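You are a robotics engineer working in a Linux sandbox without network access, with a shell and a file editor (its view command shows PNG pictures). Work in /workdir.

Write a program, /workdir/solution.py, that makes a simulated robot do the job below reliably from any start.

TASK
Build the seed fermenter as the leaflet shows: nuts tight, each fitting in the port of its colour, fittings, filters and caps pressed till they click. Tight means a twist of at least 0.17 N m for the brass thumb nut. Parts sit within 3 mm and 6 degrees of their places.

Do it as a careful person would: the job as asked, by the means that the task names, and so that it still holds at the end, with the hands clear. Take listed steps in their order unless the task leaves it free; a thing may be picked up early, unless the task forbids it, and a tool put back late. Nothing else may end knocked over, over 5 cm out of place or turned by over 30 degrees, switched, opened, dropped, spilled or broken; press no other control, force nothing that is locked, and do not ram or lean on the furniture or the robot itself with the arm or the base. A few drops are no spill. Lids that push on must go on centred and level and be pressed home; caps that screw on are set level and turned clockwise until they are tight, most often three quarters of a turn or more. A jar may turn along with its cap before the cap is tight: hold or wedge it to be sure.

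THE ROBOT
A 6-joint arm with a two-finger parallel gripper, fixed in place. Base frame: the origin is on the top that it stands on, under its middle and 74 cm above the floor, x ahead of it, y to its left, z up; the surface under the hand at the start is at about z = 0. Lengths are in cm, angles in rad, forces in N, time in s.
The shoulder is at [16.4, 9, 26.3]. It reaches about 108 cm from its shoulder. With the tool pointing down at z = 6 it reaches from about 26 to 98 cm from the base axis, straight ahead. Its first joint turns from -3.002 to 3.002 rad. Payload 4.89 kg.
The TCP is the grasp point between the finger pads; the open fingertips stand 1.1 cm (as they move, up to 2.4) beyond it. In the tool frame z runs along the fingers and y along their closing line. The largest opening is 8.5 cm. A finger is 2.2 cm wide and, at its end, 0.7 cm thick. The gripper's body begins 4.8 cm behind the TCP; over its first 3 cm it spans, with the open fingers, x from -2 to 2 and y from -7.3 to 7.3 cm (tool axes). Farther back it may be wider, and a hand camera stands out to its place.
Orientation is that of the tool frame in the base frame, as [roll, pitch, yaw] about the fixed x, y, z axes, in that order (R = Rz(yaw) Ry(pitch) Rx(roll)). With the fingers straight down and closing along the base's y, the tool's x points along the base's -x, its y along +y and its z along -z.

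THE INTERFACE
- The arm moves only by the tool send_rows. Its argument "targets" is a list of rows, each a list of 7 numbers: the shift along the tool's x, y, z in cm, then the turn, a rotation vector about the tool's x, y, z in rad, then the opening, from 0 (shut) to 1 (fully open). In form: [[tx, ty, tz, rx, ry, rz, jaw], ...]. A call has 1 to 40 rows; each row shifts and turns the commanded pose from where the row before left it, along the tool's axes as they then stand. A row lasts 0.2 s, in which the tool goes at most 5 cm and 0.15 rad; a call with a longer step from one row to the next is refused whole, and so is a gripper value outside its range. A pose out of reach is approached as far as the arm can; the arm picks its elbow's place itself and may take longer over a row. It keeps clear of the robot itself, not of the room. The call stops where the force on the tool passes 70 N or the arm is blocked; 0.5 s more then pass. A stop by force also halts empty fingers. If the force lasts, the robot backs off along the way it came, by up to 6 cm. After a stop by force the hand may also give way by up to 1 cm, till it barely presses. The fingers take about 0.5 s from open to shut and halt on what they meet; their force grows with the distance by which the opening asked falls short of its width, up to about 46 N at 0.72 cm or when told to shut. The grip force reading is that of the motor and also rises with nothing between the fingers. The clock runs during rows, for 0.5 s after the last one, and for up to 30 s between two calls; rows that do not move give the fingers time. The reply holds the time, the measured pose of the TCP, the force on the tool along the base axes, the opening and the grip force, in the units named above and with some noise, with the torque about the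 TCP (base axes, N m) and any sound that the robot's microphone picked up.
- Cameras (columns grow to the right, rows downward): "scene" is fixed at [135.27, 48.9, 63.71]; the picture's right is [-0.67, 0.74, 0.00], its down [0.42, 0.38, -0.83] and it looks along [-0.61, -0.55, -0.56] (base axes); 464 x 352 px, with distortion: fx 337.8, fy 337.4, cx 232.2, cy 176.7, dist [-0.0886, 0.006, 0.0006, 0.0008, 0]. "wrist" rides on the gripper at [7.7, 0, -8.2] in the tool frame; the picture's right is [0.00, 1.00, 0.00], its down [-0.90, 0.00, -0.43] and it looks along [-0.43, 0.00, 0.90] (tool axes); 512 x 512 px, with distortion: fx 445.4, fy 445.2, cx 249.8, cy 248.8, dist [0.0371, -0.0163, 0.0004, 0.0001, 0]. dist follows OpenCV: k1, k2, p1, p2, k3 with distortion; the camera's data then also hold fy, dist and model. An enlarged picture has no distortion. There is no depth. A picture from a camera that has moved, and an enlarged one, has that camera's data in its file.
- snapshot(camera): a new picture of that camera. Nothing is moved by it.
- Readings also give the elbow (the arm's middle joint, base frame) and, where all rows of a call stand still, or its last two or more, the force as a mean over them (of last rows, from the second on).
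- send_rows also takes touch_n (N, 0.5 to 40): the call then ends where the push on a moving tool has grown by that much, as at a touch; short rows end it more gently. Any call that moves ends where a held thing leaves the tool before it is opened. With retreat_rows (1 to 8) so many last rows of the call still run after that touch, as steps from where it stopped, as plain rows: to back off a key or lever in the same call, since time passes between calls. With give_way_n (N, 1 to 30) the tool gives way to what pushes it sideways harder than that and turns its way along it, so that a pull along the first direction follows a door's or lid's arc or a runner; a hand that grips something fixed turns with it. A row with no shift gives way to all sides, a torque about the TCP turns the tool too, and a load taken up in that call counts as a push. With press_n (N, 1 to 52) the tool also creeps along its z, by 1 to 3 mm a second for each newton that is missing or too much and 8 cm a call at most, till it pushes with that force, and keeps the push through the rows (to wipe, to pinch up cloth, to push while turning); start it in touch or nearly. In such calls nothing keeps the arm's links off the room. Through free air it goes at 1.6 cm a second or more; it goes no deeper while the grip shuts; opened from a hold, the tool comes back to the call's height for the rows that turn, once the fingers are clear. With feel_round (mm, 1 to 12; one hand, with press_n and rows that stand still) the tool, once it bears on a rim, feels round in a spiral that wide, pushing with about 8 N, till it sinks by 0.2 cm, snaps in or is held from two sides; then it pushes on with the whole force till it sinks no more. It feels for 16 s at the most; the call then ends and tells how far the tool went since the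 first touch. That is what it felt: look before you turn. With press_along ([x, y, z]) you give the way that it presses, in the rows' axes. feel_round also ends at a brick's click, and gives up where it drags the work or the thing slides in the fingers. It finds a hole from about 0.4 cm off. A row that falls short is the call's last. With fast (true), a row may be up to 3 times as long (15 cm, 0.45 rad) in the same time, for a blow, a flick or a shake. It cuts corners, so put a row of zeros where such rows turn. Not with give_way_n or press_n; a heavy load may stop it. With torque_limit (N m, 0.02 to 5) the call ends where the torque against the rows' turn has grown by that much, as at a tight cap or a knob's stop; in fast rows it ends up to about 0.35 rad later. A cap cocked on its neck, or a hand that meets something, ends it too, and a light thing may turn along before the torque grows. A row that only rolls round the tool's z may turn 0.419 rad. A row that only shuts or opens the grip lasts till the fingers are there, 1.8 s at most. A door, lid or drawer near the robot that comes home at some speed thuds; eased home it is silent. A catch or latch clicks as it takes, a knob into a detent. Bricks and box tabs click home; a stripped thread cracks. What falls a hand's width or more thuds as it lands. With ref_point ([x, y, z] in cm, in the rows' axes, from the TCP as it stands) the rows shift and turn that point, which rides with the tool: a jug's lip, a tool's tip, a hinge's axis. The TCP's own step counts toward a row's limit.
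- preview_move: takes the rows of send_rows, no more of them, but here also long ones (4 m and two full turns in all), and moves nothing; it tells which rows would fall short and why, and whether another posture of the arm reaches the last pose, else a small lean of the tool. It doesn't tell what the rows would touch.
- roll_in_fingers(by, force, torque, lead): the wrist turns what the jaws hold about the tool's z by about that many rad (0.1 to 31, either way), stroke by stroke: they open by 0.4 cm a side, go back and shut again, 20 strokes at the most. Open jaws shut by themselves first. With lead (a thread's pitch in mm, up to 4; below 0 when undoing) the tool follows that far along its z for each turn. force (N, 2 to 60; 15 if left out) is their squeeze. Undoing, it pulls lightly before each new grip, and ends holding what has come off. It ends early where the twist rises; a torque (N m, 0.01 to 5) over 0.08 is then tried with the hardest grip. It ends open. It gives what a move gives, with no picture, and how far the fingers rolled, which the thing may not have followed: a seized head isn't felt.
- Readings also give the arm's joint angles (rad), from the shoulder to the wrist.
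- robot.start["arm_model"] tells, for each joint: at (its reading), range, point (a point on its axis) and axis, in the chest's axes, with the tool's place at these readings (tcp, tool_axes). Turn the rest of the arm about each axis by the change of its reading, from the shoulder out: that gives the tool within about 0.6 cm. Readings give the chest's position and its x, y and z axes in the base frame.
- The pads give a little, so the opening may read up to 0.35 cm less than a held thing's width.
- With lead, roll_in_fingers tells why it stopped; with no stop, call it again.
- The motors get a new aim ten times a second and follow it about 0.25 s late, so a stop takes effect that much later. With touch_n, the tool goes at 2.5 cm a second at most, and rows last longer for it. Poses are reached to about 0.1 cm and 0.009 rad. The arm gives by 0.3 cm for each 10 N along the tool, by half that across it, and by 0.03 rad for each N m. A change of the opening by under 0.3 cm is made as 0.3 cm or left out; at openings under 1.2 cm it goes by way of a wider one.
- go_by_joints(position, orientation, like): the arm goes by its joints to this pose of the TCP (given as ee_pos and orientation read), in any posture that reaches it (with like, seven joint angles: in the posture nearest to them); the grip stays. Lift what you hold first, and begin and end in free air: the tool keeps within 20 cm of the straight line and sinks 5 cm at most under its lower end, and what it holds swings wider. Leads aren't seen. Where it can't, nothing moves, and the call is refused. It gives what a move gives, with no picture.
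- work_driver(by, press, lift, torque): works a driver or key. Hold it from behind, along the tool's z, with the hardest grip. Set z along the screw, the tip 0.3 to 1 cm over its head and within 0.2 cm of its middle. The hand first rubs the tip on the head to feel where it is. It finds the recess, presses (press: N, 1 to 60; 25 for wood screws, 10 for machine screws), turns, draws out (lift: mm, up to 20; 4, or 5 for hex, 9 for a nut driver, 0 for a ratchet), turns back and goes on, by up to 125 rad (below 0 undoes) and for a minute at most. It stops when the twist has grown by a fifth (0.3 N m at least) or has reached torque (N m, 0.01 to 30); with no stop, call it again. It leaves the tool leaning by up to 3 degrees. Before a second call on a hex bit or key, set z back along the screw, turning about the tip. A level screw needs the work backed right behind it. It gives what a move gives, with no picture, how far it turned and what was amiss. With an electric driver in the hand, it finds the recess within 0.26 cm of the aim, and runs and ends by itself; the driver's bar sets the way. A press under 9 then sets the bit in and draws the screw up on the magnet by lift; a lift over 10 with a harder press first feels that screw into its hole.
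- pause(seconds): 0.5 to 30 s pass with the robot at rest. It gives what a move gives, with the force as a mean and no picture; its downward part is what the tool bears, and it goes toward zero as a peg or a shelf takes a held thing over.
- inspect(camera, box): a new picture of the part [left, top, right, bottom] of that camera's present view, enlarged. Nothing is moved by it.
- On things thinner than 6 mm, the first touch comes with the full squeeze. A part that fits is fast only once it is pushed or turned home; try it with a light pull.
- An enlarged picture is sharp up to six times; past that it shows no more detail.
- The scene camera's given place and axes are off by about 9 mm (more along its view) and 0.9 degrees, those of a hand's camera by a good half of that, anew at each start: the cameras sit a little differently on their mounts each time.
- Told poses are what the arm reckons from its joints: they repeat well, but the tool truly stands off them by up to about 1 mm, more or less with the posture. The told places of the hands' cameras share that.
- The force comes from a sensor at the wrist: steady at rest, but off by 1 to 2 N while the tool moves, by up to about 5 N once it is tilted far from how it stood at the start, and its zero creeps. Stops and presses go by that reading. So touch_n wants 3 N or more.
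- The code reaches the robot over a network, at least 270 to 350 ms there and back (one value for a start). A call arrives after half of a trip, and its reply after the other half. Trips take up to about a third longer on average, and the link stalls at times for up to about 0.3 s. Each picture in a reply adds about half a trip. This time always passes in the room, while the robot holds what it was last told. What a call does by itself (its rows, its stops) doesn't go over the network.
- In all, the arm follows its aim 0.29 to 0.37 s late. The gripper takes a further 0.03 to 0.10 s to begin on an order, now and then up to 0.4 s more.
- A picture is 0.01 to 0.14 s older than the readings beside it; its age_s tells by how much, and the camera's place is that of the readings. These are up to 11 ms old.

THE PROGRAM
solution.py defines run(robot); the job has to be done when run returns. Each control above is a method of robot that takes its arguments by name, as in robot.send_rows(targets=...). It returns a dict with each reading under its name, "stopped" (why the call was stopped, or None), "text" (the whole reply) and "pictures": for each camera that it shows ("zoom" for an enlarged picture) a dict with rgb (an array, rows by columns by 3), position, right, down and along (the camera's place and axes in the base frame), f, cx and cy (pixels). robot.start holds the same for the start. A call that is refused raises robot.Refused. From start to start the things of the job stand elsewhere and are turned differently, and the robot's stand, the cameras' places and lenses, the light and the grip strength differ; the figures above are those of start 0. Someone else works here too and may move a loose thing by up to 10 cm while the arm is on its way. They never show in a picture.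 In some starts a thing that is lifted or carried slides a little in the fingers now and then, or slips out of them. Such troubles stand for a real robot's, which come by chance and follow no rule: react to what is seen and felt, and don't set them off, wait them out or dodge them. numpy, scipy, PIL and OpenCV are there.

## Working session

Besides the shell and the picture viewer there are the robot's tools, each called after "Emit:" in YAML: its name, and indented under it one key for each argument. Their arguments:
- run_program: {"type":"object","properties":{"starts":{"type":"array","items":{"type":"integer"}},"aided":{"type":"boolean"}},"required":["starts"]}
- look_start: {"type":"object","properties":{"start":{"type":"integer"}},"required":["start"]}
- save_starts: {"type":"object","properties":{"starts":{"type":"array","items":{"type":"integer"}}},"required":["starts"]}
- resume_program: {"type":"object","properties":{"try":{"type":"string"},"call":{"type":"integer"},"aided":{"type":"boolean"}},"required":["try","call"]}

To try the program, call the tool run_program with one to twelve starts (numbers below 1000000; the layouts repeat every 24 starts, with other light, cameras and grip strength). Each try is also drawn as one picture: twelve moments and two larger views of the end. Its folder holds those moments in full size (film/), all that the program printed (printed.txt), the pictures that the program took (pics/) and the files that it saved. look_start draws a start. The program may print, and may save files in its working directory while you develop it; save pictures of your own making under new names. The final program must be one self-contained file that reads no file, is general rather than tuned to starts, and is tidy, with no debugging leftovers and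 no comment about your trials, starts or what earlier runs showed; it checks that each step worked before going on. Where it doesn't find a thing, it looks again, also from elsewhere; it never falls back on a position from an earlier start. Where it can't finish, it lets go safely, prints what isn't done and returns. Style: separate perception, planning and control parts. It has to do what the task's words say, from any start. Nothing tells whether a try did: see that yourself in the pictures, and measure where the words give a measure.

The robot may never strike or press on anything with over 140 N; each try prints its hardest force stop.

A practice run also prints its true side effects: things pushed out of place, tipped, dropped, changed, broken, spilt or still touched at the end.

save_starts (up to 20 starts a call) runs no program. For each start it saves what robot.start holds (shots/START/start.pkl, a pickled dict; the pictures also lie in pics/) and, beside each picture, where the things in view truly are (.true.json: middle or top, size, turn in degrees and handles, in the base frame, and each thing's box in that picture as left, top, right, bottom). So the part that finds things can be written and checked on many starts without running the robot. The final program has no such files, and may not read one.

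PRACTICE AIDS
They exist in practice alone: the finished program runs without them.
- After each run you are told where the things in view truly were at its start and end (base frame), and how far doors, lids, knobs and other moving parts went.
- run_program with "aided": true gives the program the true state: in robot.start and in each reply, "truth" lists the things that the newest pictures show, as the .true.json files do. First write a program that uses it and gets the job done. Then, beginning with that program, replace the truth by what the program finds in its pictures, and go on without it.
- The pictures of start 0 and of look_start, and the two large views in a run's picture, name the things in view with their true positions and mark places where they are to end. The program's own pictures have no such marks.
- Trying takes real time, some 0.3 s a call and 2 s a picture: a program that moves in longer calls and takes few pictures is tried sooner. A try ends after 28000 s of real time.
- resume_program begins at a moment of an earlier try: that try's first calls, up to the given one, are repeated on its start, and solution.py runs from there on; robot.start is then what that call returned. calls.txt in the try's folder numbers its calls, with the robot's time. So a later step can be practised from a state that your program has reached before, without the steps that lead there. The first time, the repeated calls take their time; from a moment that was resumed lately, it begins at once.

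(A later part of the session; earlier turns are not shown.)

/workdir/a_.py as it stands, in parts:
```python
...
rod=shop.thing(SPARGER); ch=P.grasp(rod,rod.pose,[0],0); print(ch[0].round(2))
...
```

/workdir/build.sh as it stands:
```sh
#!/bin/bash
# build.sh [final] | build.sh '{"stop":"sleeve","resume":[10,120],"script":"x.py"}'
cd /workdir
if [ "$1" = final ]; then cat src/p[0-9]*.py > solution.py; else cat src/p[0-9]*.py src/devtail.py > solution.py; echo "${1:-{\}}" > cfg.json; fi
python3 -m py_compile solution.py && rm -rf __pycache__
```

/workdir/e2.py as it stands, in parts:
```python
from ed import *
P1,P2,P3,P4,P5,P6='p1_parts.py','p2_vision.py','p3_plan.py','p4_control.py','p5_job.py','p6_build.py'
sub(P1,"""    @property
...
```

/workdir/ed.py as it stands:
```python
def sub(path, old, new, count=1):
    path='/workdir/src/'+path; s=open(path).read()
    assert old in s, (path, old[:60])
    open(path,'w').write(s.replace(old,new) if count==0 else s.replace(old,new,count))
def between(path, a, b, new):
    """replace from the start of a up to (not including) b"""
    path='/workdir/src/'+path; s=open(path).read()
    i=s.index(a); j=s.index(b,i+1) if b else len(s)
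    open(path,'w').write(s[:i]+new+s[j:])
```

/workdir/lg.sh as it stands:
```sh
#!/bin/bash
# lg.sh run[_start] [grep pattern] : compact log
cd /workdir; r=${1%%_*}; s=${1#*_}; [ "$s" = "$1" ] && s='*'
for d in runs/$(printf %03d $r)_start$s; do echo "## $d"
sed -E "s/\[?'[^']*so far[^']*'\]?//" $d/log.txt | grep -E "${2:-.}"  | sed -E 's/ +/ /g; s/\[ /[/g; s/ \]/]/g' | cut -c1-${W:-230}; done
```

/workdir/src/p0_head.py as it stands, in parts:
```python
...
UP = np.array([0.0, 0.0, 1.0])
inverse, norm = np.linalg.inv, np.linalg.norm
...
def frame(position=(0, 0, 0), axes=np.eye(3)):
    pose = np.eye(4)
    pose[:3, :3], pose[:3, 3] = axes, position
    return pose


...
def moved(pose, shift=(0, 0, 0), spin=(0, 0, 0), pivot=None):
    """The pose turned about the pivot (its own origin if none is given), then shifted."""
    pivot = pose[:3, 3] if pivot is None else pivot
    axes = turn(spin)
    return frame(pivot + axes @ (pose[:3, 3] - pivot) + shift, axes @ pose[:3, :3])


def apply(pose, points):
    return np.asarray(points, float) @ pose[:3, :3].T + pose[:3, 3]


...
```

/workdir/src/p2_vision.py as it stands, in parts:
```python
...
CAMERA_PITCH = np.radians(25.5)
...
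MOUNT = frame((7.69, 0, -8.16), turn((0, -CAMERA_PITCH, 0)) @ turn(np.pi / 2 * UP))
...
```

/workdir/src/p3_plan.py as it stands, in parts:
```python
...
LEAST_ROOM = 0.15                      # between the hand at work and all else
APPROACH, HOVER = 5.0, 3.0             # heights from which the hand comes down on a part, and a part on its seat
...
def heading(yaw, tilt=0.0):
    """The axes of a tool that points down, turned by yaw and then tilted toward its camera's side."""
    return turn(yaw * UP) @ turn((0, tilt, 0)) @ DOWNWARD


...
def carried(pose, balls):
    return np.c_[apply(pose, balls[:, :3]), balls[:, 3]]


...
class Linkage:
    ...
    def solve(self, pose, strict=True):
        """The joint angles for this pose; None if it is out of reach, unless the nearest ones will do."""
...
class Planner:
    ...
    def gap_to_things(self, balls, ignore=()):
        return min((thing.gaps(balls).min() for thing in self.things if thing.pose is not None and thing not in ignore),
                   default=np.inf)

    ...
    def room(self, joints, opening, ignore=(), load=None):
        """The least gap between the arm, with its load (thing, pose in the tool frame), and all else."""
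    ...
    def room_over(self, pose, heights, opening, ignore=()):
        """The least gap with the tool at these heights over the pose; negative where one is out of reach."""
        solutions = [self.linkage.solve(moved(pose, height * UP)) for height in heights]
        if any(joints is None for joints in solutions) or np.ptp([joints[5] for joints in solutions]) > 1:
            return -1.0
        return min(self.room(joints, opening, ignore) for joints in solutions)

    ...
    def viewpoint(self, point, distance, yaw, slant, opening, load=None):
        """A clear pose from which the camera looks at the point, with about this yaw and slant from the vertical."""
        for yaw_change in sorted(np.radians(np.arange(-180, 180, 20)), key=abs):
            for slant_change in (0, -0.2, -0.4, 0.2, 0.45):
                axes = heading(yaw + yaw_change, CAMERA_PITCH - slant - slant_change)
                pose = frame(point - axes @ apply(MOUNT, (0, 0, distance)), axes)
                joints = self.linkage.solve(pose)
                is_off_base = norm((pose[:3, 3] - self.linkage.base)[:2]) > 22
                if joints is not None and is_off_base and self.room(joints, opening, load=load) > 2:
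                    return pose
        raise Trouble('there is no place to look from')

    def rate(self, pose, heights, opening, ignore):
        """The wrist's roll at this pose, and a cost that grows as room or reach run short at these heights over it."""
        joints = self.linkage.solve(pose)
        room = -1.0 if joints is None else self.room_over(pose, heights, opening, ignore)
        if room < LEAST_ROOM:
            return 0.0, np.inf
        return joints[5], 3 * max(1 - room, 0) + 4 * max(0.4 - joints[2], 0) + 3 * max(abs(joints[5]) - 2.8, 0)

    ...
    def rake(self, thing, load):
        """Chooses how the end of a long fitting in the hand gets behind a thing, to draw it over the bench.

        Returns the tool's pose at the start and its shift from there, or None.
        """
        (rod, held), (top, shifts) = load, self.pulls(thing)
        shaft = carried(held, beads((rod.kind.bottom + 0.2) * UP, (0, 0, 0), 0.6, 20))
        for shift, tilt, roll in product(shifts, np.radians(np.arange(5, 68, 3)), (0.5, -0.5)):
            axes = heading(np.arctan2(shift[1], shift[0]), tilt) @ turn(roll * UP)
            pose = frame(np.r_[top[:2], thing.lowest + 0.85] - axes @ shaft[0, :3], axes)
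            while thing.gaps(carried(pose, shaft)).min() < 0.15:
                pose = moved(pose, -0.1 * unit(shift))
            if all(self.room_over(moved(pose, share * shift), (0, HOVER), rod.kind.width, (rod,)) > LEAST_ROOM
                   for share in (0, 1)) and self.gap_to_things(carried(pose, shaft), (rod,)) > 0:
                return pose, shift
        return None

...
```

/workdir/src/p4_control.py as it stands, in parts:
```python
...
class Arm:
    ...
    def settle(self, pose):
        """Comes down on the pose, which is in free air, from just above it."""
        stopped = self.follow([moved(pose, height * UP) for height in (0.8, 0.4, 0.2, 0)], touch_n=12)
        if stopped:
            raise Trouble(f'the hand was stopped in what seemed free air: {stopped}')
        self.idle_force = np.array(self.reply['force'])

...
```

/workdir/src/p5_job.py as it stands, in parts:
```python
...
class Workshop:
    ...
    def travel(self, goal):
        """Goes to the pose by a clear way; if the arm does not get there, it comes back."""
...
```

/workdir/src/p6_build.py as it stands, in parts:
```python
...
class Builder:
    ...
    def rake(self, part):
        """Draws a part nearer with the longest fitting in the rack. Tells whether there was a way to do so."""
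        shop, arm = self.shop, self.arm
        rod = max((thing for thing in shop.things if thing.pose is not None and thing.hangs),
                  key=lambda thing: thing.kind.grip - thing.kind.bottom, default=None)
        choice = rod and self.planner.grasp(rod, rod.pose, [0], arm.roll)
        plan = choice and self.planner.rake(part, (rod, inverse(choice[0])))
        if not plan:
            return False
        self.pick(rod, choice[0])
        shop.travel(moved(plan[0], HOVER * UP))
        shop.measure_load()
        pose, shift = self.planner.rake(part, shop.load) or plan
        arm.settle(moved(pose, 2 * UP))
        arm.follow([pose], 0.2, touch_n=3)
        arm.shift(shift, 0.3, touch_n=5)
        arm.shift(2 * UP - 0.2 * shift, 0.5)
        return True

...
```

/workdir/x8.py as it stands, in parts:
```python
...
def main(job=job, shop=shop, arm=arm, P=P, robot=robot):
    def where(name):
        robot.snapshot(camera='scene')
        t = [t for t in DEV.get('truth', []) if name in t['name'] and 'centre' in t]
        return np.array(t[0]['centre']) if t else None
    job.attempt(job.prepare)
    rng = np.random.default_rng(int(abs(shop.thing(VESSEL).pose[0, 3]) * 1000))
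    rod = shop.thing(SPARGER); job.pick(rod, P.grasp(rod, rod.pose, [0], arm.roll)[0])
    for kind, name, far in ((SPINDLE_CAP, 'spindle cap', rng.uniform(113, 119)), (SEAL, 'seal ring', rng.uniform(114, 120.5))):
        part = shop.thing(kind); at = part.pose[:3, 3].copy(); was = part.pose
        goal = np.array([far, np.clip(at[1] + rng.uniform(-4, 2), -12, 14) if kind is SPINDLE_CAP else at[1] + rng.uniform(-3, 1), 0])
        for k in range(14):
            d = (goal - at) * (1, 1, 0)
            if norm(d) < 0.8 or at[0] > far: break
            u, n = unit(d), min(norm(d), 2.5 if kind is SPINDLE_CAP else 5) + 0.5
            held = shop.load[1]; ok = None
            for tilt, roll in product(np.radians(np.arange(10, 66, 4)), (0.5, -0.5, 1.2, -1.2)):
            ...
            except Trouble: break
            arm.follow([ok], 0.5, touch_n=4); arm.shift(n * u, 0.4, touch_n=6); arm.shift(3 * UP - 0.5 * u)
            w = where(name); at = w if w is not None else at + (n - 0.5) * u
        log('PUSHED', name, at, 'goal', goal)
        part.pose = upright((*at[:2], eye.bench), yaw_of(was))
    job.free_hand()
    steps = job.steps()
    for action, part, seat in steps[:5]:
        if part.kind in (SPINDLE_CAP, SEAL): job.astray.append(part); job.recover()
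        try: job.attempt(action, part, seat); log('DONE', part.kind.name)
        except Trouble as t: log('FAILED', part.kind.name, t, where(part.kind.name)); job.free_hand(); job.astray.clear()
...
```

```bash
cd /workdir && W=200 ./lg.sh 41_8 | awk -F'[[|]' '$2>=206 && $2<=232 || $2>=312 && $2<=326' | head -70; ls runs/041_start8 runs/041_start8/film
```

```text
[206|391] attitudes 206 [116.5 7.8 0.7] [116.5 7.8 0.7] lean 178 low -0.06 ev 79 3s
[206|391] EXAMINE spindle cap [116.5 7.8 0.7] lean 0 low -0.04 q 0.94 [('purple spindle cap', [116.5, 7.9, 0.7], 0)]
[206|391] == CHECKPOINT 3 click_in spindle cap real 391s t 434.6
[206|392] UPTURN spindle cap None
[206|392] DRAG spindle cap None 0s
[206|393] RAKE spindle cap [116.5 7.8 0.7] (array([118.9, 7.8, 0.7]), array([0.656, -0. , -0.755]), array([-4., 0., 0.]))
[209|399] fit air sparger [209] q 0.83 d [0.016 0.008 -0.029 0. 0. 0.] at [38.49 -16.062 9.082 0. 0. 0.102]
[210|400] send_rows 4 [-0.01 0.05 1.63] {'touch_n': 12} -> z 17.19 F [0.0, -0.6, 0.8] T [0.08, 0.0, 0.04] o 2.96 g 0.0 
[211|401] send_rows 9 [-0.04 -0.06 3.52] {'touch_n': 6} -> z 13.67 F [-0.7, -0.1, 0.4] T [-0.01, -0.07, 0.04] o 2.96 g 0.1 
[212|401] fit air sparger [212] q 0.81 d [0.008 -0.028 -0.001 0. 0. 0.] at [38.498 -16.09 9.082 0. 0. 0.102]
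[212|401] fit air sparger [209, 212] q 0.81 d [-0.008 0.023 0.005 0. 0. 0.] at [38.49 -16.067 9.086 0. 0. 0.102]
[214|405] send_rows 5 [0. -0.02 -2.5] {'touch_n': 12} -> z 16.19 F [0.0, -0.4, -0.2] T [0.04, 0.02, 0.01] o 1.66 g 40.9 
[216|408] in hand air sparger q 0.58>0.59 d [-0.01 -0. -0.01 0.11 0.19 -0.]
[218|416] in hand air sparger q 0.78>0.78 d [-0.01 -0.01 0.02 0.13 0.05 -0.16]
[218|416] RAKE spindle cap [116.5 7.8 0.7] (array([118.8, 8.7, 0.7]), array([0.616, 0.224, -0.755]), array([-3.759, -1.368, 0.]))
[219|417] send_rows 12 [-0.44 1.49 0.67] {'touch_n': 12} -> z 13.23 F [-1.1, -0.8, -0.4] T [0.05, -0.09, 0.09] o 1.66 g 40.8 ['out of reach, approached as far as the arm can: row 3 (row 3: joint 6 at 
[220|418] send_rows 16 [-2.14 1.12 2.] {'touch_n': 3} -> z 13.19 F [-1.2, -0.6, -0.2] T [0.02, -0.07, 0.09] o 1.66 g 41.1 ['out of reach, approached as far as the arm can: row 1 (row 1: joint 6 at its
[221|421] send_rows 14 [-2.58 1.6 -2.61] {'touch_n': 5} -> z 13.23 F [-0.1, -0.9, 0.0] T [0.06, 0.06, 0.09] o 1.66 g 40.9 
[226|435] send_rows 4 [-0.06 -0.07 2.37] {'touch_n': 12} -> z 22.59 F [-0.4, -0.7, 0.8] T [0.07, -0.03, 0.04] o 1.66 g 40.7 
[227|436] in hand air sparger q 0.61>0.61 d [-0. 0.01 0.01 -0. 0.02 0.]
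[228|439] send_rows 22 [0.07 0.05 8.61] {'touch_n': 6} -> z 13.97 F [-0.2, -0.5, 0.4] T [0.06, -0.01, 0.03] o 1.66 g 40.9 
[228|439] lower to 0.30 got 0.29
[229|441] send_rows 4 [0.07 0.03 0.69] {'touch_n': 4} -> z 13.68 F [0.5, -1.0, 1.2] T [0.12, 0.05, 0.03] o 1.66 g 40.8 stopped in row 4: the force on the tool changed by as much as was aske 
[312|607] attitudes 312 [113.4 8.7 0.7] [113.4 8.6 0.7] lean 178 low -0.04 ev 80 3s
[312|608] EXAMINE spindle cap [113.4 8.7 0.7] lean 0 low -0.04 q 0.84 [('purple spindle cap', [113.4, 8.7, 0.7], 0)]
[312|609] UPTURN spindle cap None
[312|609] DRAG spindle cap None 0s
[312|610] RAKE spindle cap [113.4 8.7 0.7] (array([115.5, 8.7, 0.6]), array([0.53 , -0. , -0.848]), array([-4., 0., 0.]))
[315|615] fit air sparger [315] q 0.83 d [-0.01 0.019 0.005 0. 0. 0.] at [38.496 -15.972 9.116 0. 0. -0.331]
[316|616] send_rows 4 [-0.21 -0.04 1.72] {'touch_n': 12} -> z 17.18 F [-0.6, -0.4, 0.6] T [0.05, -0.08, 0.01] o 2.89 g 0.0 
[317|617] send_rows 9 [0.01 -0.02 3.49] {'touch_n': 6} -> z 13.69 F [-0.2, -0.4, 0.6] T [0.07, -0.01, 0.03] o 2.89 g 0.1 
[318|617] fit air sparger [318] q 0.82 d [0.015 -0.024 0.002 0. 0. 0.] at [38.511 -15.996 9.118 0. 0. -0.331]
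[318|617] fit air sparger [315, 318] q 0.79 d [-0.014 0.027 0.024 0. 0. 0.] at [38.497 -15.968 9.142 0. 0. -0.331]
[320|621] send_rows 6 [0.01 -0.02 -2.5] {'touch_n': 12} -> z 16.18 F [-0.1, -0.2, 0.1] T [0.05, 0.0, 0.0] o 1.66 g 40.7 
[322|623] in hand air sparger q 0.40>0.60 d [-0. -0.01 0.22 -0.18 0.07 -0.]
[323|628] send_rows 34 [-73.94 -15.45 19.27] {} -> z 35.92 F [-0.8, -0.6, 1.0] T [0.06, -0.03, 0.05] o 0.0 g 32.6 stopped in row 26: the held thing left the tool; the commanded pose is ['heard: thud']
[323|628] !! TROUBLE the air sparger is not where it was
runs/041_start8:
calls.txt
ck0110.pkl
ck0149.pkl
ck0171.pkl
ck0206.pkl
ck1019.pkl
film
film.png
fits.pkl
log.txt
pics
printed.txt
solution.py
views.pkl

runs/041_start8/film:
00_0s.png
01_76s.png
02_121s.png
03_206s.png
04_448s.png
05_696s.png
06_869s.png
07_1191s.png
08_1646s.png
09_2138s.png
10_2376s.png
11_2663s.png
```

```bash
cd /workdir && W=240 ./lg.sh 41_8 | awk -F'[[|]' '$2>=545 && $2<=556 || $2>=577 && $2<=586' | cut -c1-240 | head -50; tail -5 runs/041_start8/log.txt | cut -c1-300; cat src/p4_control.py
```

```text
[545|1068] send_rows 6 [0. 0. -2.5] {'touch_n': 12} -> z 15.21 F [-0.3, -0.5, -0.1] T [0.09, -0.04, 0.03] o 1.66 g 40.6 
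[547|1071] in hand sample pipe q 0.70>0.70 d [-0. -0.01 0.02 0.06 -0.12 -0.]
[549|1075] in hand sample pipe q 0.71>0.71 d [-0.01 -0. 0.02 -0. 0.03 0.]
[549|1075] RAKE spindle cap [113.7 8.9 0.7] (array([115.9, 8.9, 0.6]), array([0.574, -0. , -0.819]), array([-4., 0., 0.]))
[550|1077] send_rows 12 [-0.38 -1.47 0.64] {'touch_n': 12} -> z 13.18 F [-0.1, -0.4, -0.5] T [0.03, -0.01, 0.07] o 1.66 g 41.0 ['out of reach, approached as far as the arm can: row 6 (row 6: joint 6 at its end (1 is at the shoulder); short 
[551|1079] send_rows 15 [-1.83 -0.22 2.19] {'touch_n': 3} -> z 12.44 F [-0.7, 0.1, -0.7] T [0.0, -0.1, 0.02] o 1.66 g 41.1 
[552|1082] send_rows 14 [-3.26 -0.2 -2.3] {'touch_n': 5} -> z 12.42 F [-0.2, -0.4, -0.6] T [0.04, -0.01, 0.07] o 1.66 g 40.7 
[555|1088] send_rows 23 [-18.38 -19.63 -12.83] {} -> z 32.40 F [-0.6, -0.2, 0.5] T [0.03, -0.04, 0.05] o 0.0 g 33.0 stopped in row 13: the held thing left the tool; the commanded pose is ['heard: thud, thud']
[555|1088] !! TROUBLE the sample pipe is not where it was
[579|1153] fit acidity probe [579] q 0.85 d [-0.027 0.016 0.024 0. 0. 0.] at [42.761 -16.916 9.135 0. 0. 0.]
[580|1154] send_rows 4 [0.05 0.12 1.61] {'touch_n': 12} -> z 16.12 F [0.0, -0.7, 0.5] T [0.12, 0.01, 0.05] o 2.92 g 0.1 
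[581|1155] send_rows 9 [0.02 0.01 3.41] {'touch_n': 6} -> z 12.71 F [-0.2, -0.2, 0.6] T [0.03, -0.01, 0.06] o 2.92 g 0.1 
[582|1156] fit acidity probe [582] q 0.80 d [0.013 -0.012 0.015 0. 0. 0.] at [42.774 -16.927 9.15 0. 0. 0.]
[582|1156] fit acidity probe [579, 582] q 0.81 d [-0.037 0.015 0.038 0. 0. 0.] at [42.738 -16.913 9.188 0. 0. 0.]
[584|1161] send_rows 6 [0.01 0. -2.5] {'touch_n': 12} -> z 15.25 F [-0.3, 0.0, -0.5] T [0.01, -0.06, 0.03] o 1.66 g 40.6 
[585|1163] send_rows 8 [0.02 0.01 -7.1] {} -> z 20.70 F [-0.2, 0.1, 0.2] T [0.0, -0.04, 0.03] o 0.0 g 29.4 stopped in row 7: the held thing left the tool; the commanded pose is 
[585|1163] !! TROUBLE the acidity probe is not where it was
[1051|2077]   lower to -0.20 got 0.19
[1054|2080]   gauge seal ring 0.05 lean 0.4 q [0.85 0.85 0.85 0.85] [([71.0, 0.7, 12.2], [11.6, 12.8], 0)]
[1054|2080] DONE seal ring
[1054|2080] TRUTH [('fermenter vessel', [70.9, 0.7, 7.5]), ('steel turbine', [71.0, 0.7, 5.2]), ('white spacer sleeve', [71.0, 0.7, 7.4]), ('teal impeller', [70.7, 0.7, 9.6]), ('red seal ring', [71.0, 0.7, 12.2]), ('beige head plate', [90.2, -5.1, 1.7]), ('purple spindle cap', [113.7, 8.9, 0.7]), ('
[1054|2080] END real 2080s
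# ------------------------------------------------------------------------------------------------
# Control
# ------------------------------------------------------------------------------------------------

FULL_OPENING = 8.5
SIDE_GIVE = 0.015   # how far the arm gives sideways for each newton
WRIST_SWING = 2.95  # how far the wrist rolls either way


class Arm:
    """Moves the tool, and keeps its pose in the frame in which the wrist camera's place is told."""

    def __init__(self, robot):
        self.robot = robot
        self.offset, self.idle_force = np.zeros(3), np.zeros(3)
        self.reply = self.pose = self.opening = None
        self.clicked = False
        self.note(robot.start)
        self.jaw = min(self.opening / FULL_OPENING, 1.0)
        self.offset = View(robot.start['pictures']['wrist'], self.opening).tool[:3, 3] - self.pose[:3, 3]
        self.note(robot.start)

    @property
    def roll(self):
        return self.reply['joint angles'][-1]

    @property
    def push(self):
        """The force on the tool, less what it read when it last settled in free air."""
        return self.reply['force'] - self.idle_force

    def call(self, control, **arguments):
        """Calls one of the robot's controls, and listens for a click."""
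        try:
            reply = getattr(self.robot, control)(**arguments)
        except self.robot.Refused as refusal:
            raise Trouble(f'the robot refused a call: {refusal}') from None
        self.clicked |= 'snap' in reply['text'].partition('heard:')[2]
        return reply

    def note(self, reply):
        """Takes over the readings of a move. Returns why it was stopped, or None."""
        self.reply, self.opening = reply, reply['opening']
        self.pose = frame(reply['ee_pos'] + self.offset, Rotation.from_euler('xyz', reply['orientation']).as_matrix())
        return reply.get('stopped')

    def correct(self, pose):
        """Takes over the finer reading of the pose that comes with a picture."""
        self.offset += 0.1 * (pose - self.pose)[:3, 3]
        self.pose = pose

    def send(self, rows, **options):
        """Returns why the rows were stopped, or None."""
        for first in range(0, len(rows), 40):
            targets = [[*map(float, row), self.jaw] for row in rows[first:first + 40]]
            stopped = self.note(self.call('send_rows', targets=targets, **options))
            if stopped:
                return stopped
        return None

    def follow(self, poses, stride=4.5, **options):
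        """Goes straight from one of the poses to the next, by rows of this length at most."""
        rows, here, last = [], self.pose, self.pose
        for pose in poses:
            shift, spin = (pose - last)[:3, 3], turn_between(last, pose)
            count = int(max(norm(shift) / stride, norm(spin) / 0.145)) + 1
            for share in np.arange(1, count + 1) / count:
                goal, axes = moved(last, share * shift, share * spin), here[:3, :3]
                step, twist = np.round((goal - here)[:3, 3] @ axes, 2), np.round(turn_between(here, goal) @ axes, 3)
                rows.append(np.r_[step, twist])
                here = here @ frame(step, turn(twist))
            last = pose
        return self.send(rows, **options)

    def shift(self, step, stride=4.5, **options):
        return self.follow([moved(self.pose, step)], stride, **options)

    def settle(self, pose):
        """Comes down on the pose, which is in free air, from just above it."""
        stopped = self.follow([moved(pose, height * UP) for height in (0.8, 0.4, 0.2, 0)], touch_n=12)
        if stopped:
            raise Trouble(f'the hand was stopped in what seemed free air: {stopped}')
        self.idle_force = np.array(self.reply['force'])

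    def grip(self, opening):
        self.jaw = float(np.clip(opening / FULL_OPENING, 0, 1))
        self.send(np.zeros((2, 6)))

    def feel_in(self):
        """Feels for the way into a hole under the load, and pushes lightly till it sinks no more."""
        self.send(np.zeros((2, 6)), press_n=8, feel_round=3, press_along=[float(v) for v in -self.pose[2, :3]])

    def press(self, most, depth=np.inf):
        """Presses down by steps, yielding sideways, till it clicks, is this deep or pushes this hard; then eases."""
        start, sent = self.pose, np.zeros(3)
        for _ in range(int(most / 4) + 2):
            if self.clicked or self.push[2] > most or (start - self.pose)[2, 3] > depth:
                break
            step = SIDE_GIVE * self.push * (1, 1, 0) - 0.25 * UP
            if self.shift(step):
                return
            sent += step
        if self.push[2] > 3:
            self.shift(0.85 * ((self.pose - start)[:3, 3] - sent))

    def twist(self, angle, advance=0.0, **options):
        """Advances along the tool's axis, then rolls the wrist by the angle."""
        count = int(abs(angle) / 0.41) + 1
        return self.send([(0, 0, advance, 0, 0, 0)] * bool(advance) + [(0, 0, 0, 0, 0, angle / count)] * count,
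                         **options)

    def tighten(self, torque):
        """Turns the nut between the fingers till the twist rises to the torque. Tells whether it did."""
        stopped = self.note(self.call('roll_in_fingers', by=6.0, force=15, torque=torque, lead=10 * THREAD_PITCH))
        self.jaw = self.opening / FULL_OPENING
        return 'rose to the torque' in (stopped or '')
```

```bash
cd /workdir && cat > e_.py <<'EOF'
from ed import sub, between
sub('p3_plan.py', '''        for shift, tilt, roll in product(shifts, np.radians(np.arange(5, 68, 3)), (0.5, -0.5)):
''', '''        for shift, tilt, roll in product(shifts, np.radians(np.arange(5, 68, 3)), (0.7, -0.7, 1.2, -1.2)):
''')
sub('p3_plan.py', '''            if all(self.room_over(moved(pose, share * shift), (0, HOVER), rod.kind.width, (rod,)) > LEAST_ROOM
                   for share in (0, 1)) and self.gap_to_things(carried(pose, shaft), (rod,)) > 0:
                return pose, shift
''', '''            ends = [self.rate(end, (0, HOVER), rod.kind.width, (rod,)) for end in (pose, moved(pose, shift))]
            if (all(abs(wrist) < 2.8 and cost < np.inf for wrist, cost in ends)
                    and self.gap_to_things(carried(pose, shaft), (rod,)) > 0):
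                return pose, shift
''')
sub('p6_build.py', '''        pose, shift = self.planner.rake(part, shop.load) or plan
        arm.settle(moved(pose, 2 * UP))
''', '''        pose, shift = self.planner.rake(part, shop.load) or plan
        shop.travel(moved(pose, HOVER * UP))
        arm.settle(moved(pose, 2 * UP))
''')
sub('p3_plan.py', '''        for yaw_change in sorted(np.radians(np.arange(-180, 180, 20)), key=abs):
            for slant_change in (0, -0.2, -0.4, 0.2, 0.45):
                axes = heading(yaw + yaw_change, CAMERA_PITCH - slant - slant_change)
                pose = frame(point - axes @ apply(MOUNT, (0, 0, distance)), axes)
                joints = self.linkage.solve(pose)
                is_off_base = norm((pose[:3, 3] - self.linkage.base)[:2]) > 22
                if joints is not None and is_off_base and self.room(joints, opening, load=load) > 2:
                    return pose
''', '''        yaw_changes = sorted(np.radians(np.arange(-180, 180, 20)), key=abs)
        for farther, yaw_change, slant_change in product((0, 1, 2), yaw_changes, (0, -0.2, -0.4, 0.2, 0.45)):
            axes = heading(yaw + yaw_change, CAMERA_PITCH - slant - slant_change - 0.2 * farther)
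            pose = frame(point - axes @ apply(MOUNT, (0, 0, distance + 5 * farther)), axes)
            joints = self.linkage.solve(pose)
            is_off_base = norm((pose[:3, 3] - self.linkage.base)[:2]) > 22
            if joints is not None and is_off_base and self.room(joints, opening, load=load) > 2:
                return pose
''')
EOF
python e_.py; cat a_.py; cat dev2.py | head -60; cat src/p0_head.py | sed -n 1,30p
```

```text
from dev2 import *
job=job_at((40,12),127); P=job.planner; shop=job.shop
rod=shop.thing(SPARGER); ch=P.grasp(rod,rod.pose,[0],0); print(ch[0].round(2))
for kind,ys in ((SPINDLE_CAP,(6.2,16,-3)),(SEAL,(-2,8))):
  part=shop.thing(kind); keep=part.pose
  for y in ys:
    for x in (111,112,113,114,115,117.5,119,120,121,123):
        part.pose=upright((x,y,job.eye.bench)); t=time.time()
        seat=[s for _,p,s in job.steps() if p is part][0]
        g=P.grasp(part,seat.pose,job.hand_heights(part,seat),0) if x<114 else None
        d=None if g else P.drag(part)
        r=None if g else P.rake(part,(rod,inverse(ch[0])))
        s=''
        if r:
            tip=apply(r[0]@inverse(ch[0]),rod.kind.bottom*UP); s='tilt %.0f tip %s shift %s j %s'%(np.degrees(np.arccos(-r[0][2,2])),tip.round(1),r[1].round(1),P.linkage.solve(r[0]).round(2))
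        print(kind.name,x,y,'grasp' if g else '','drag %s'%d[1].round(1) if d else '',s,'%.1fs'%(time.time()-t))
  part.pose=keep
import pickle,glob,time,os,sys,json
import numpy as np,cv2
np.set_printoptions(suppress=True,linewidth=200,precision=3)
for f in sorted(glob.glob('/workdir/src/p[0-9]*.py')): exec(compile(open(f).read(),f,'exec'))
def last(k=1): return sorted(glob.glob('/workdir/runs/*'))[-k]
def rundir(run=None): return last() if run is None else glob.glob('/workdir/runs/%03d_*'%run)[0] if isinstance(run,int) else '/workdir/runs/%03d_start%d'%run if isinstance(run,tuple) else run
def load(run=None): return pickle.load(open(rundir(run)+'/shots.pkl','rb'))
def show(ims,cols=4,size=400,out='/workdir/v/a.png',labels=None):
    rows=(len(ims)+cols-1)//cols
    M=np.zeros((rows*size,cols*size,3),np.uint8)
    for k,i in enumerate(ims):
        if isinstance(i,dict): i=i['rgb']
        if hasattr(i,'rgb'): i=i.rgb
        s=size/max(i.shape[:2]); i=cv2.resize(np.ascontiguousarray(i),None,fx=s,fy=s,interpolation=cv2.INTER_AREA if s<1 else cv2.INTER_CUBIC)[:size,:size].copy()
        if labels: cv2.putText(i,str(labels[k]),(3,14),0,0.45,(255,255,0),1)
        M[k//cols*size:k//cols*size+i.shape[0],k%cols*size:k%cols*size+i.shape[1]]=i
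    cv2.imwrite(out,M[...,::-1])
def overlay(eye,shape,pose,view,others=()):
    s=Sight(view,shape,lambda x:np.linalg.inv(eye.camera(view))@pose,eye.veil(view,others))
    im=cv2.resize(view.rgb,None,fx=2,fy=2,interpolation=cv2.INTER_CUBIC)
    if s.linearise(np.zeros(1)):
        o,w=s.offsets(0.02)
        for u,o,w,sc in zip(s.at,o,w,s.scale):
            cv2.circle(im,tuple(np.round((u*2+0.5)*8).astype(int)),20,(0,255,0) if w>0.3 and abs(o)<max(1.3/sc,0.02) else (255,0,255),-1,cv2.LINE_AA,3)
    return im
def _all(path):
    out=[]
    with open(path,'rb') as f:
        while True:
            try: out.append(pickle.load(f))
            except EOFError: return out
def views(run=None):
    V={}
    for d in _all(rundir(run)+'/views.pkl'):
        v=View.__new__(View); vars(v).update(d); v.tensors={}; V[v.n]=v
    return V
def fits(run=None): return _all(rundir(run)+'/fits.pkl')
KIND={k.name:k for k in (*ALL_PARTS,RACK)}
def eye_for(v):
    e=Eye.__new__(Eye); e.mount=v.mount; e.bench=v.bench; e.bench_colour=v.bench_colour; return e
def show_fits(run,ns,cols=4,size=480):
    V=views(run); ims=[];L=[]
    for n in ns:
        F=[f for f in fits(run) if n in f['views'] and f['name'] in KIND]; v=V[n]
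        if not F: ims.append(v.rgb); L.append(str(n)); continue
        f=F[-1] if len(F)<4 else max(F,key=lambda f:f['q']); e=eye_for(v); e.mount=f['mount']
        ims.append(overlay(e,KIND[f['name']].whole if f.get('whole') else KIND[f['name']].shape,f['pose'],v,[Thing(KIND[k],p) for k,p in f['others']])); L.append('%d %s %.2f'%(n,f['name'],f['q']))
    show(ims,cols,size,labels=L)
def job_at(run,call):
    st=pickle.load(open(rundir(run)+'/ck%04d.pkl'%call,'rb'))
    class R: start=st['start']
    s=Builder(R)
    for t, d in zip(s.shop.things, st['things']): vars(t).update(d)
    vars(s.eye).update(st['eye']); vars(s.arm).update(st['arm'])
    s.ports = {k: st['ports'][k.name] for k in PORT_FITTINGS}
    s.shop.load = st['load'] and (s.shop.things[st['load'][0]], st['load'][1])
    return s
"""Builds the seed fermenter of the leaflet.

The program has five parts: what is known of the parts, perception (their edges are fitted to pictures
of the wrist camera), planning (reach and clearance), control (moves and touches) and the job itself.
Lengths are in cm, angles in rad, forces in N. A pose is a 4 x 4 matrix, in the base frame unless named otherwise.
"""
from dataclasses import dataclass
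from functools import cached_property
from itertools import product, repeat

import cv2
import numpy as np
from scipy.optimize import linear_sum_assignment
from scipy.spatial.distance import cdist
from scipy.spatial.transform import Rotation

UP = np.array([0.0, 0.0, 1.0])
inverse, norm = np.linalg.inv, np.linalg.norm


class Trouble(Exception):
    """A step did not work out."""


class Lost(Trouble):
    """A thing is nowhere to be found."""


class Missing(Trouble):
    """A thing is not where it was last seen."""
```

```bash
cd /workdir && cat >> a_.py <<'EOF'
for x in (116,118,120,122,124):
  for y in (-12,0,10,18):
    o=[]
    for d,yaw,sl in ((46,0,0.2),(26,0,0.2),(24,2.1,0.7),(24,-2.1,0.7)):
        try:
            p=P.viewpoint(np.array([x,y,0.6]),d,yaw,sl,8.5); c=p@MOUNT
            o.append('%.0f/%.0f/%.0f'%(norm(c[:3,3]-(x,y,.6)),np.degrees(np.arctan2(c[1,2],c[0,2])),np.degrees(np.arccos(-c[2,2]))))
        except Trouble: o.append('none')
    print(x,y,o)
EOF
python a_.py
```

```text
[[-0.5   0.87  0.    0.  ]
 [ 0.87  0.5   0.    0.  ]
 [ 0.    0.   -1.    4.54]
 [ 0.    0.    0.    1.  ]]
spindle cap 111 6.2 grasp   0.8s
spindle cap 112 6.2 grasp   0.3s
spindle cap 113 6.2   tilt 35 tip [115.1   5.4   0.6] shift [-3.8  1.4  0. ] j [-0.01  1.43  0.32  2.33  1.76 -2.16] 0.5s
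spindle cap 114 6.2   tilt 38 tip [116.2   5.4   0.6] shift [-3.8  1.4  0. ] j [-0.    1.45  0.31  2.4   1.78 -2.16] 0.3s
spindle cap 115 6.2   tilt 41 tip [117.3   5.4   0.6] shift [-3.8  1.4  0. ] j [ 0.    1.48  0.29  2.46  1.8  -2.17] 0.3s
spindle cap 117.5 6.2   tilt 41 tip [119.9   6.2   0.6] shift [-4.  0.  0.] j [-0.08  1.54  0.17  2.43  1.52 -2.5 ] 0.6s
spindle cap 119 6.2   tilt 47 tip [121.6   6.2   0.6] shift [-4.  0.  0.] j [-0.08  1.57  0.2   2.59  1.51 -2.5 ] 0.6s
spindle cap 120 6.2    0.8s
spindle cap 121 6.2    0.7s
spindle cap 123 6.2    0.7s
spindle cap 111 16   tilt 29 tip [113.   16.    0.6] shift [-4.  0.  0.] j [ 0.03  1.4   0.31  2.21  1.58 -2.42] 0.6s
spindle cap 112 16   tilt 32 tip [114.1  16.    0.6] shift [-4.  0.  0.] j [ 0.03  1.4   0.35  2.31  1.59 -2.42] 0.5s
spindle cap 113 16   tilt 32 tip [115.1  16.    0.6] shift [-4.  0.  0.] j [ 0.03  1.49  0.17  2.21  1.59 -2.42] 0.5s
spindle cap 114 16   tilt 35 tip [116.2  16.    0.6] shift [-4.  0.  0.] j [ 0.03  1.48  0.22  2.31  1.59 -2.42] 0.3s
spindle cap 115 16   tilt 38 tip [117.3  16.    0.6] shift [-4.  0.  0.] j [ 0.03  1.49  0.24  2.39  1.59 -2.42] 0.3s
spindle cap 117.5 16   tilt 47 tip [120.1  16.    0.6] shift [-4.  0.  0.] j [ 0.03  1.54  0.25  2.62  1.59 -2.42] 0.3s
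spindle cap 119 16    0.8s
spindle cap 120 16    0.7s
spindle cap 121 16    0.7s
spindle cap 123 16    0.6s
spindle cap 111 -3 grasp   0.8s
spindle cap 112 -3 grasp   0.6s
spindle cap 113 -3    1.4s
spindle cap 114 -3    1.2s
spindle cap 115 -3   tilt 35 tip [117.2  -3.    0.6] shift [-4.  0.  0.] j [-0.18  1.44  0.3   2.34  1.47 -2.59] 0.3s
spindle cap 117.5 -3   tilt 41 tip [119.9  -3.    0.6] shift [-4.  0.  0.] j [-0.18  1.51  0.23  2.45  1.45 -2.58] 0.3s
spindle cap 119 -3    0.6s
spindle cap 120 -3    0.7s
spindle cap 121 -3    0.7s
spindle cap 123 -3    0.6s
seal ring 111 -2 grasp   1.4s
seal ring 112 -2 grasp   1.3s
seal ring 113 -2 grasp   0.7s
seal ring 114 -2  drag [-4.  0.  0.] tilt 23 tip [110.8  -1.8   0.6] shift [-4.  0.  0.] j [-0.17  1.33  0.38  2.11  1.51 -2.6 ] 0.2s
seal ring 115 -2  drag [-3.8  1.4  0. ] tilt 26 tip [111.8  -2.4   0.6] shift [-3.8  1.4  0. ] j [-0.11  1.37  0.33  2.14  1.67 -2.23] 0.2s
seal ring 117.5 -2  drag [-4.  0.  0.] tilt 29 tip [114.4  -1.8   0.6] shift [-4.  0.  0.] j [-0.17  1.4   0.32  2.21  1.49 -2.59] 0.1s
seal ring 119 -2   tilt 32 tip [116.   -1.8   0.6] shift [-4.  0.  0.] j [-0.17  1.43  0.29  2.27  1.48 -2.59] 0.3s
seal ring 120 -2   tilt 35 tip [117.   -1.8   0.6] shift [-4.  0.  0.] j [-0.17  1.42  0.34  2.36  1.47 -2.58] 0.3s
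seal ring 121 -2   tilt 38 tip [118.1  -1.8   0.6] shift [-4.  0.  0.] j [-0.17  1.43  0.35  2.44  1.47 -2.58] 0.3s
seal ring 123 -2   tilt 41 tip [120.1  -1.8   0.6] shift [-4.  0.  0.] j [-0.17  1.53  0.19  2.43  1.46 -2.57] 0.3s
seal ring 111 8 grasp   0.8s
seal ring 112 8  drag [-3.8 -1.4  0. ] tilt 20 tip [108.7   7.6   0.6] shift [-3.8 -1.4  0. ] j [-0.11  1.34  0.33  1.98  1.42  2.01] 0.5s
seal ring 113 8 grasp   0.4s
seal ring 114 8  drag [-4.  0.  0.] tilt 23 tip [110.8   7.1   0.6] shift [-4.  0.  0.] j [-0.07  1.35  0.34  2.09  1.54 -2.51] 0.2s
seal ring 115 8  drag [-3.1 -2.6  0. ] tilt 32 tip [111.8   8.4   0.6] shift [-3.1 -2.6  0. ] j [-0.19  1.39  0.33  2.09  1.15  1.63] 0.2s
seal ring 117.5 8   tilt 32 tip [114.4   7.8   0.6] shift [-3.8 -1.4  0. ] j [-0.14  1.38  0.38  2.26  1.32  2.02] 0.3s
seal ring 119 8   tilt 35 tip [116.    7.9   0.6] shift [-3.8 -1.4  0. ] j [-0.14  1.42  0.33  2.31  1.3   2.03] 0.3s
seal ring 120 8   tilt 38 tip [117.    7.9   0.6] shift [-3.8 -1.4  0. ] j [-0.15  1.43  0.36  2.39  1.27  2.04] 0.4s
seal ring 121 8   tilt 38 tip [118.    7.9   0.6] shift [-3.8 -1.4  0. ] j [-0.15  1.52  0.17  2.29  1.27  2.04] 0.3s
seal ring 123 8   tilt 47 tip [120.3   8.    0.6] shift [-3.8 -1.4  0. ] j [-0.17  1.53  0.28  2.56  1.2   2.07] 0.3s
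116 -12 ['46/0/37', '26/0/11', '24/-20/66', '24/-40/66']
116 0 ['46/0/37', '26/20/11', '24/20/66', '24/-20/66']
116 10 ['46/0/37', '26/20/11', '24/40/66', '24/-20/66']
116 18 ['46/20/11', '31/0/49', '24/40/66', '24/-20/66']
118 -12 ['51/0/49', '31/0/49', '24/-20/66', '24/-20/66']
118 0 ['51/0/49', '31/0/49', '24/20/66', '24/-20/66']
118 10 ['51/0/49', '31/0/49', '24/20/66', '24/-20/66']
118 18 ['51/0/49', '36/0/46', '24/20/66', '24/-0/66']
120 -12 ['51/0/49', '36/0/46', '24/-20/66', '24/-20/66']
120 0 ['51/0/49', '36/0/46', '24/20/66', '24/-20/66']
120 10 ['51/0/49', '36/0/46', '24/20/66', '24/-0/66']
120 18 ['51/0/49', '36/0/60', '24/20/66', '24/-0/66']
122 -12 ['51/0/49', '36/0/60', '29/0/63', '29/-20/63']
122 0 ['51/0/49', '36/0/60', '24/0/66', '24/-0/66']
122 10 ['51/0/49', '36/0/60', '29/20/63', '29/-20/63']
122 18 ['51/0/49', '36/0/60', '29/40/77', '29/-20/77']
124 -12 ['51/0/49', '36/0/60', '29/0/63', '29/-20/63']
124 0 ['51/0/49', '36/0/60', '29/20/63', '29/-0/63']
124 10 ['51/0/49', '36/0/60', '29/20/63', '29/-0/63']
124 18 ['51/0/49', '36/0/60', '29/20/63', '29/-0/63']
```

```bash
cd /workdir && sed -i 's/rng.uniform(113, 119)/rng.uniform(113, 118)/; s/        if part.kind in (SPINDLE_CAP, SEAL): job.astray.append(part); job.recover()/        if part.kind in (SPINDLE_CAP, SEAL): job.astray.append(part); job.attempt(job.recover)/' x8.py && ./build.sh '{"script":"x8.py"}'
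```

```text
(no output)
```

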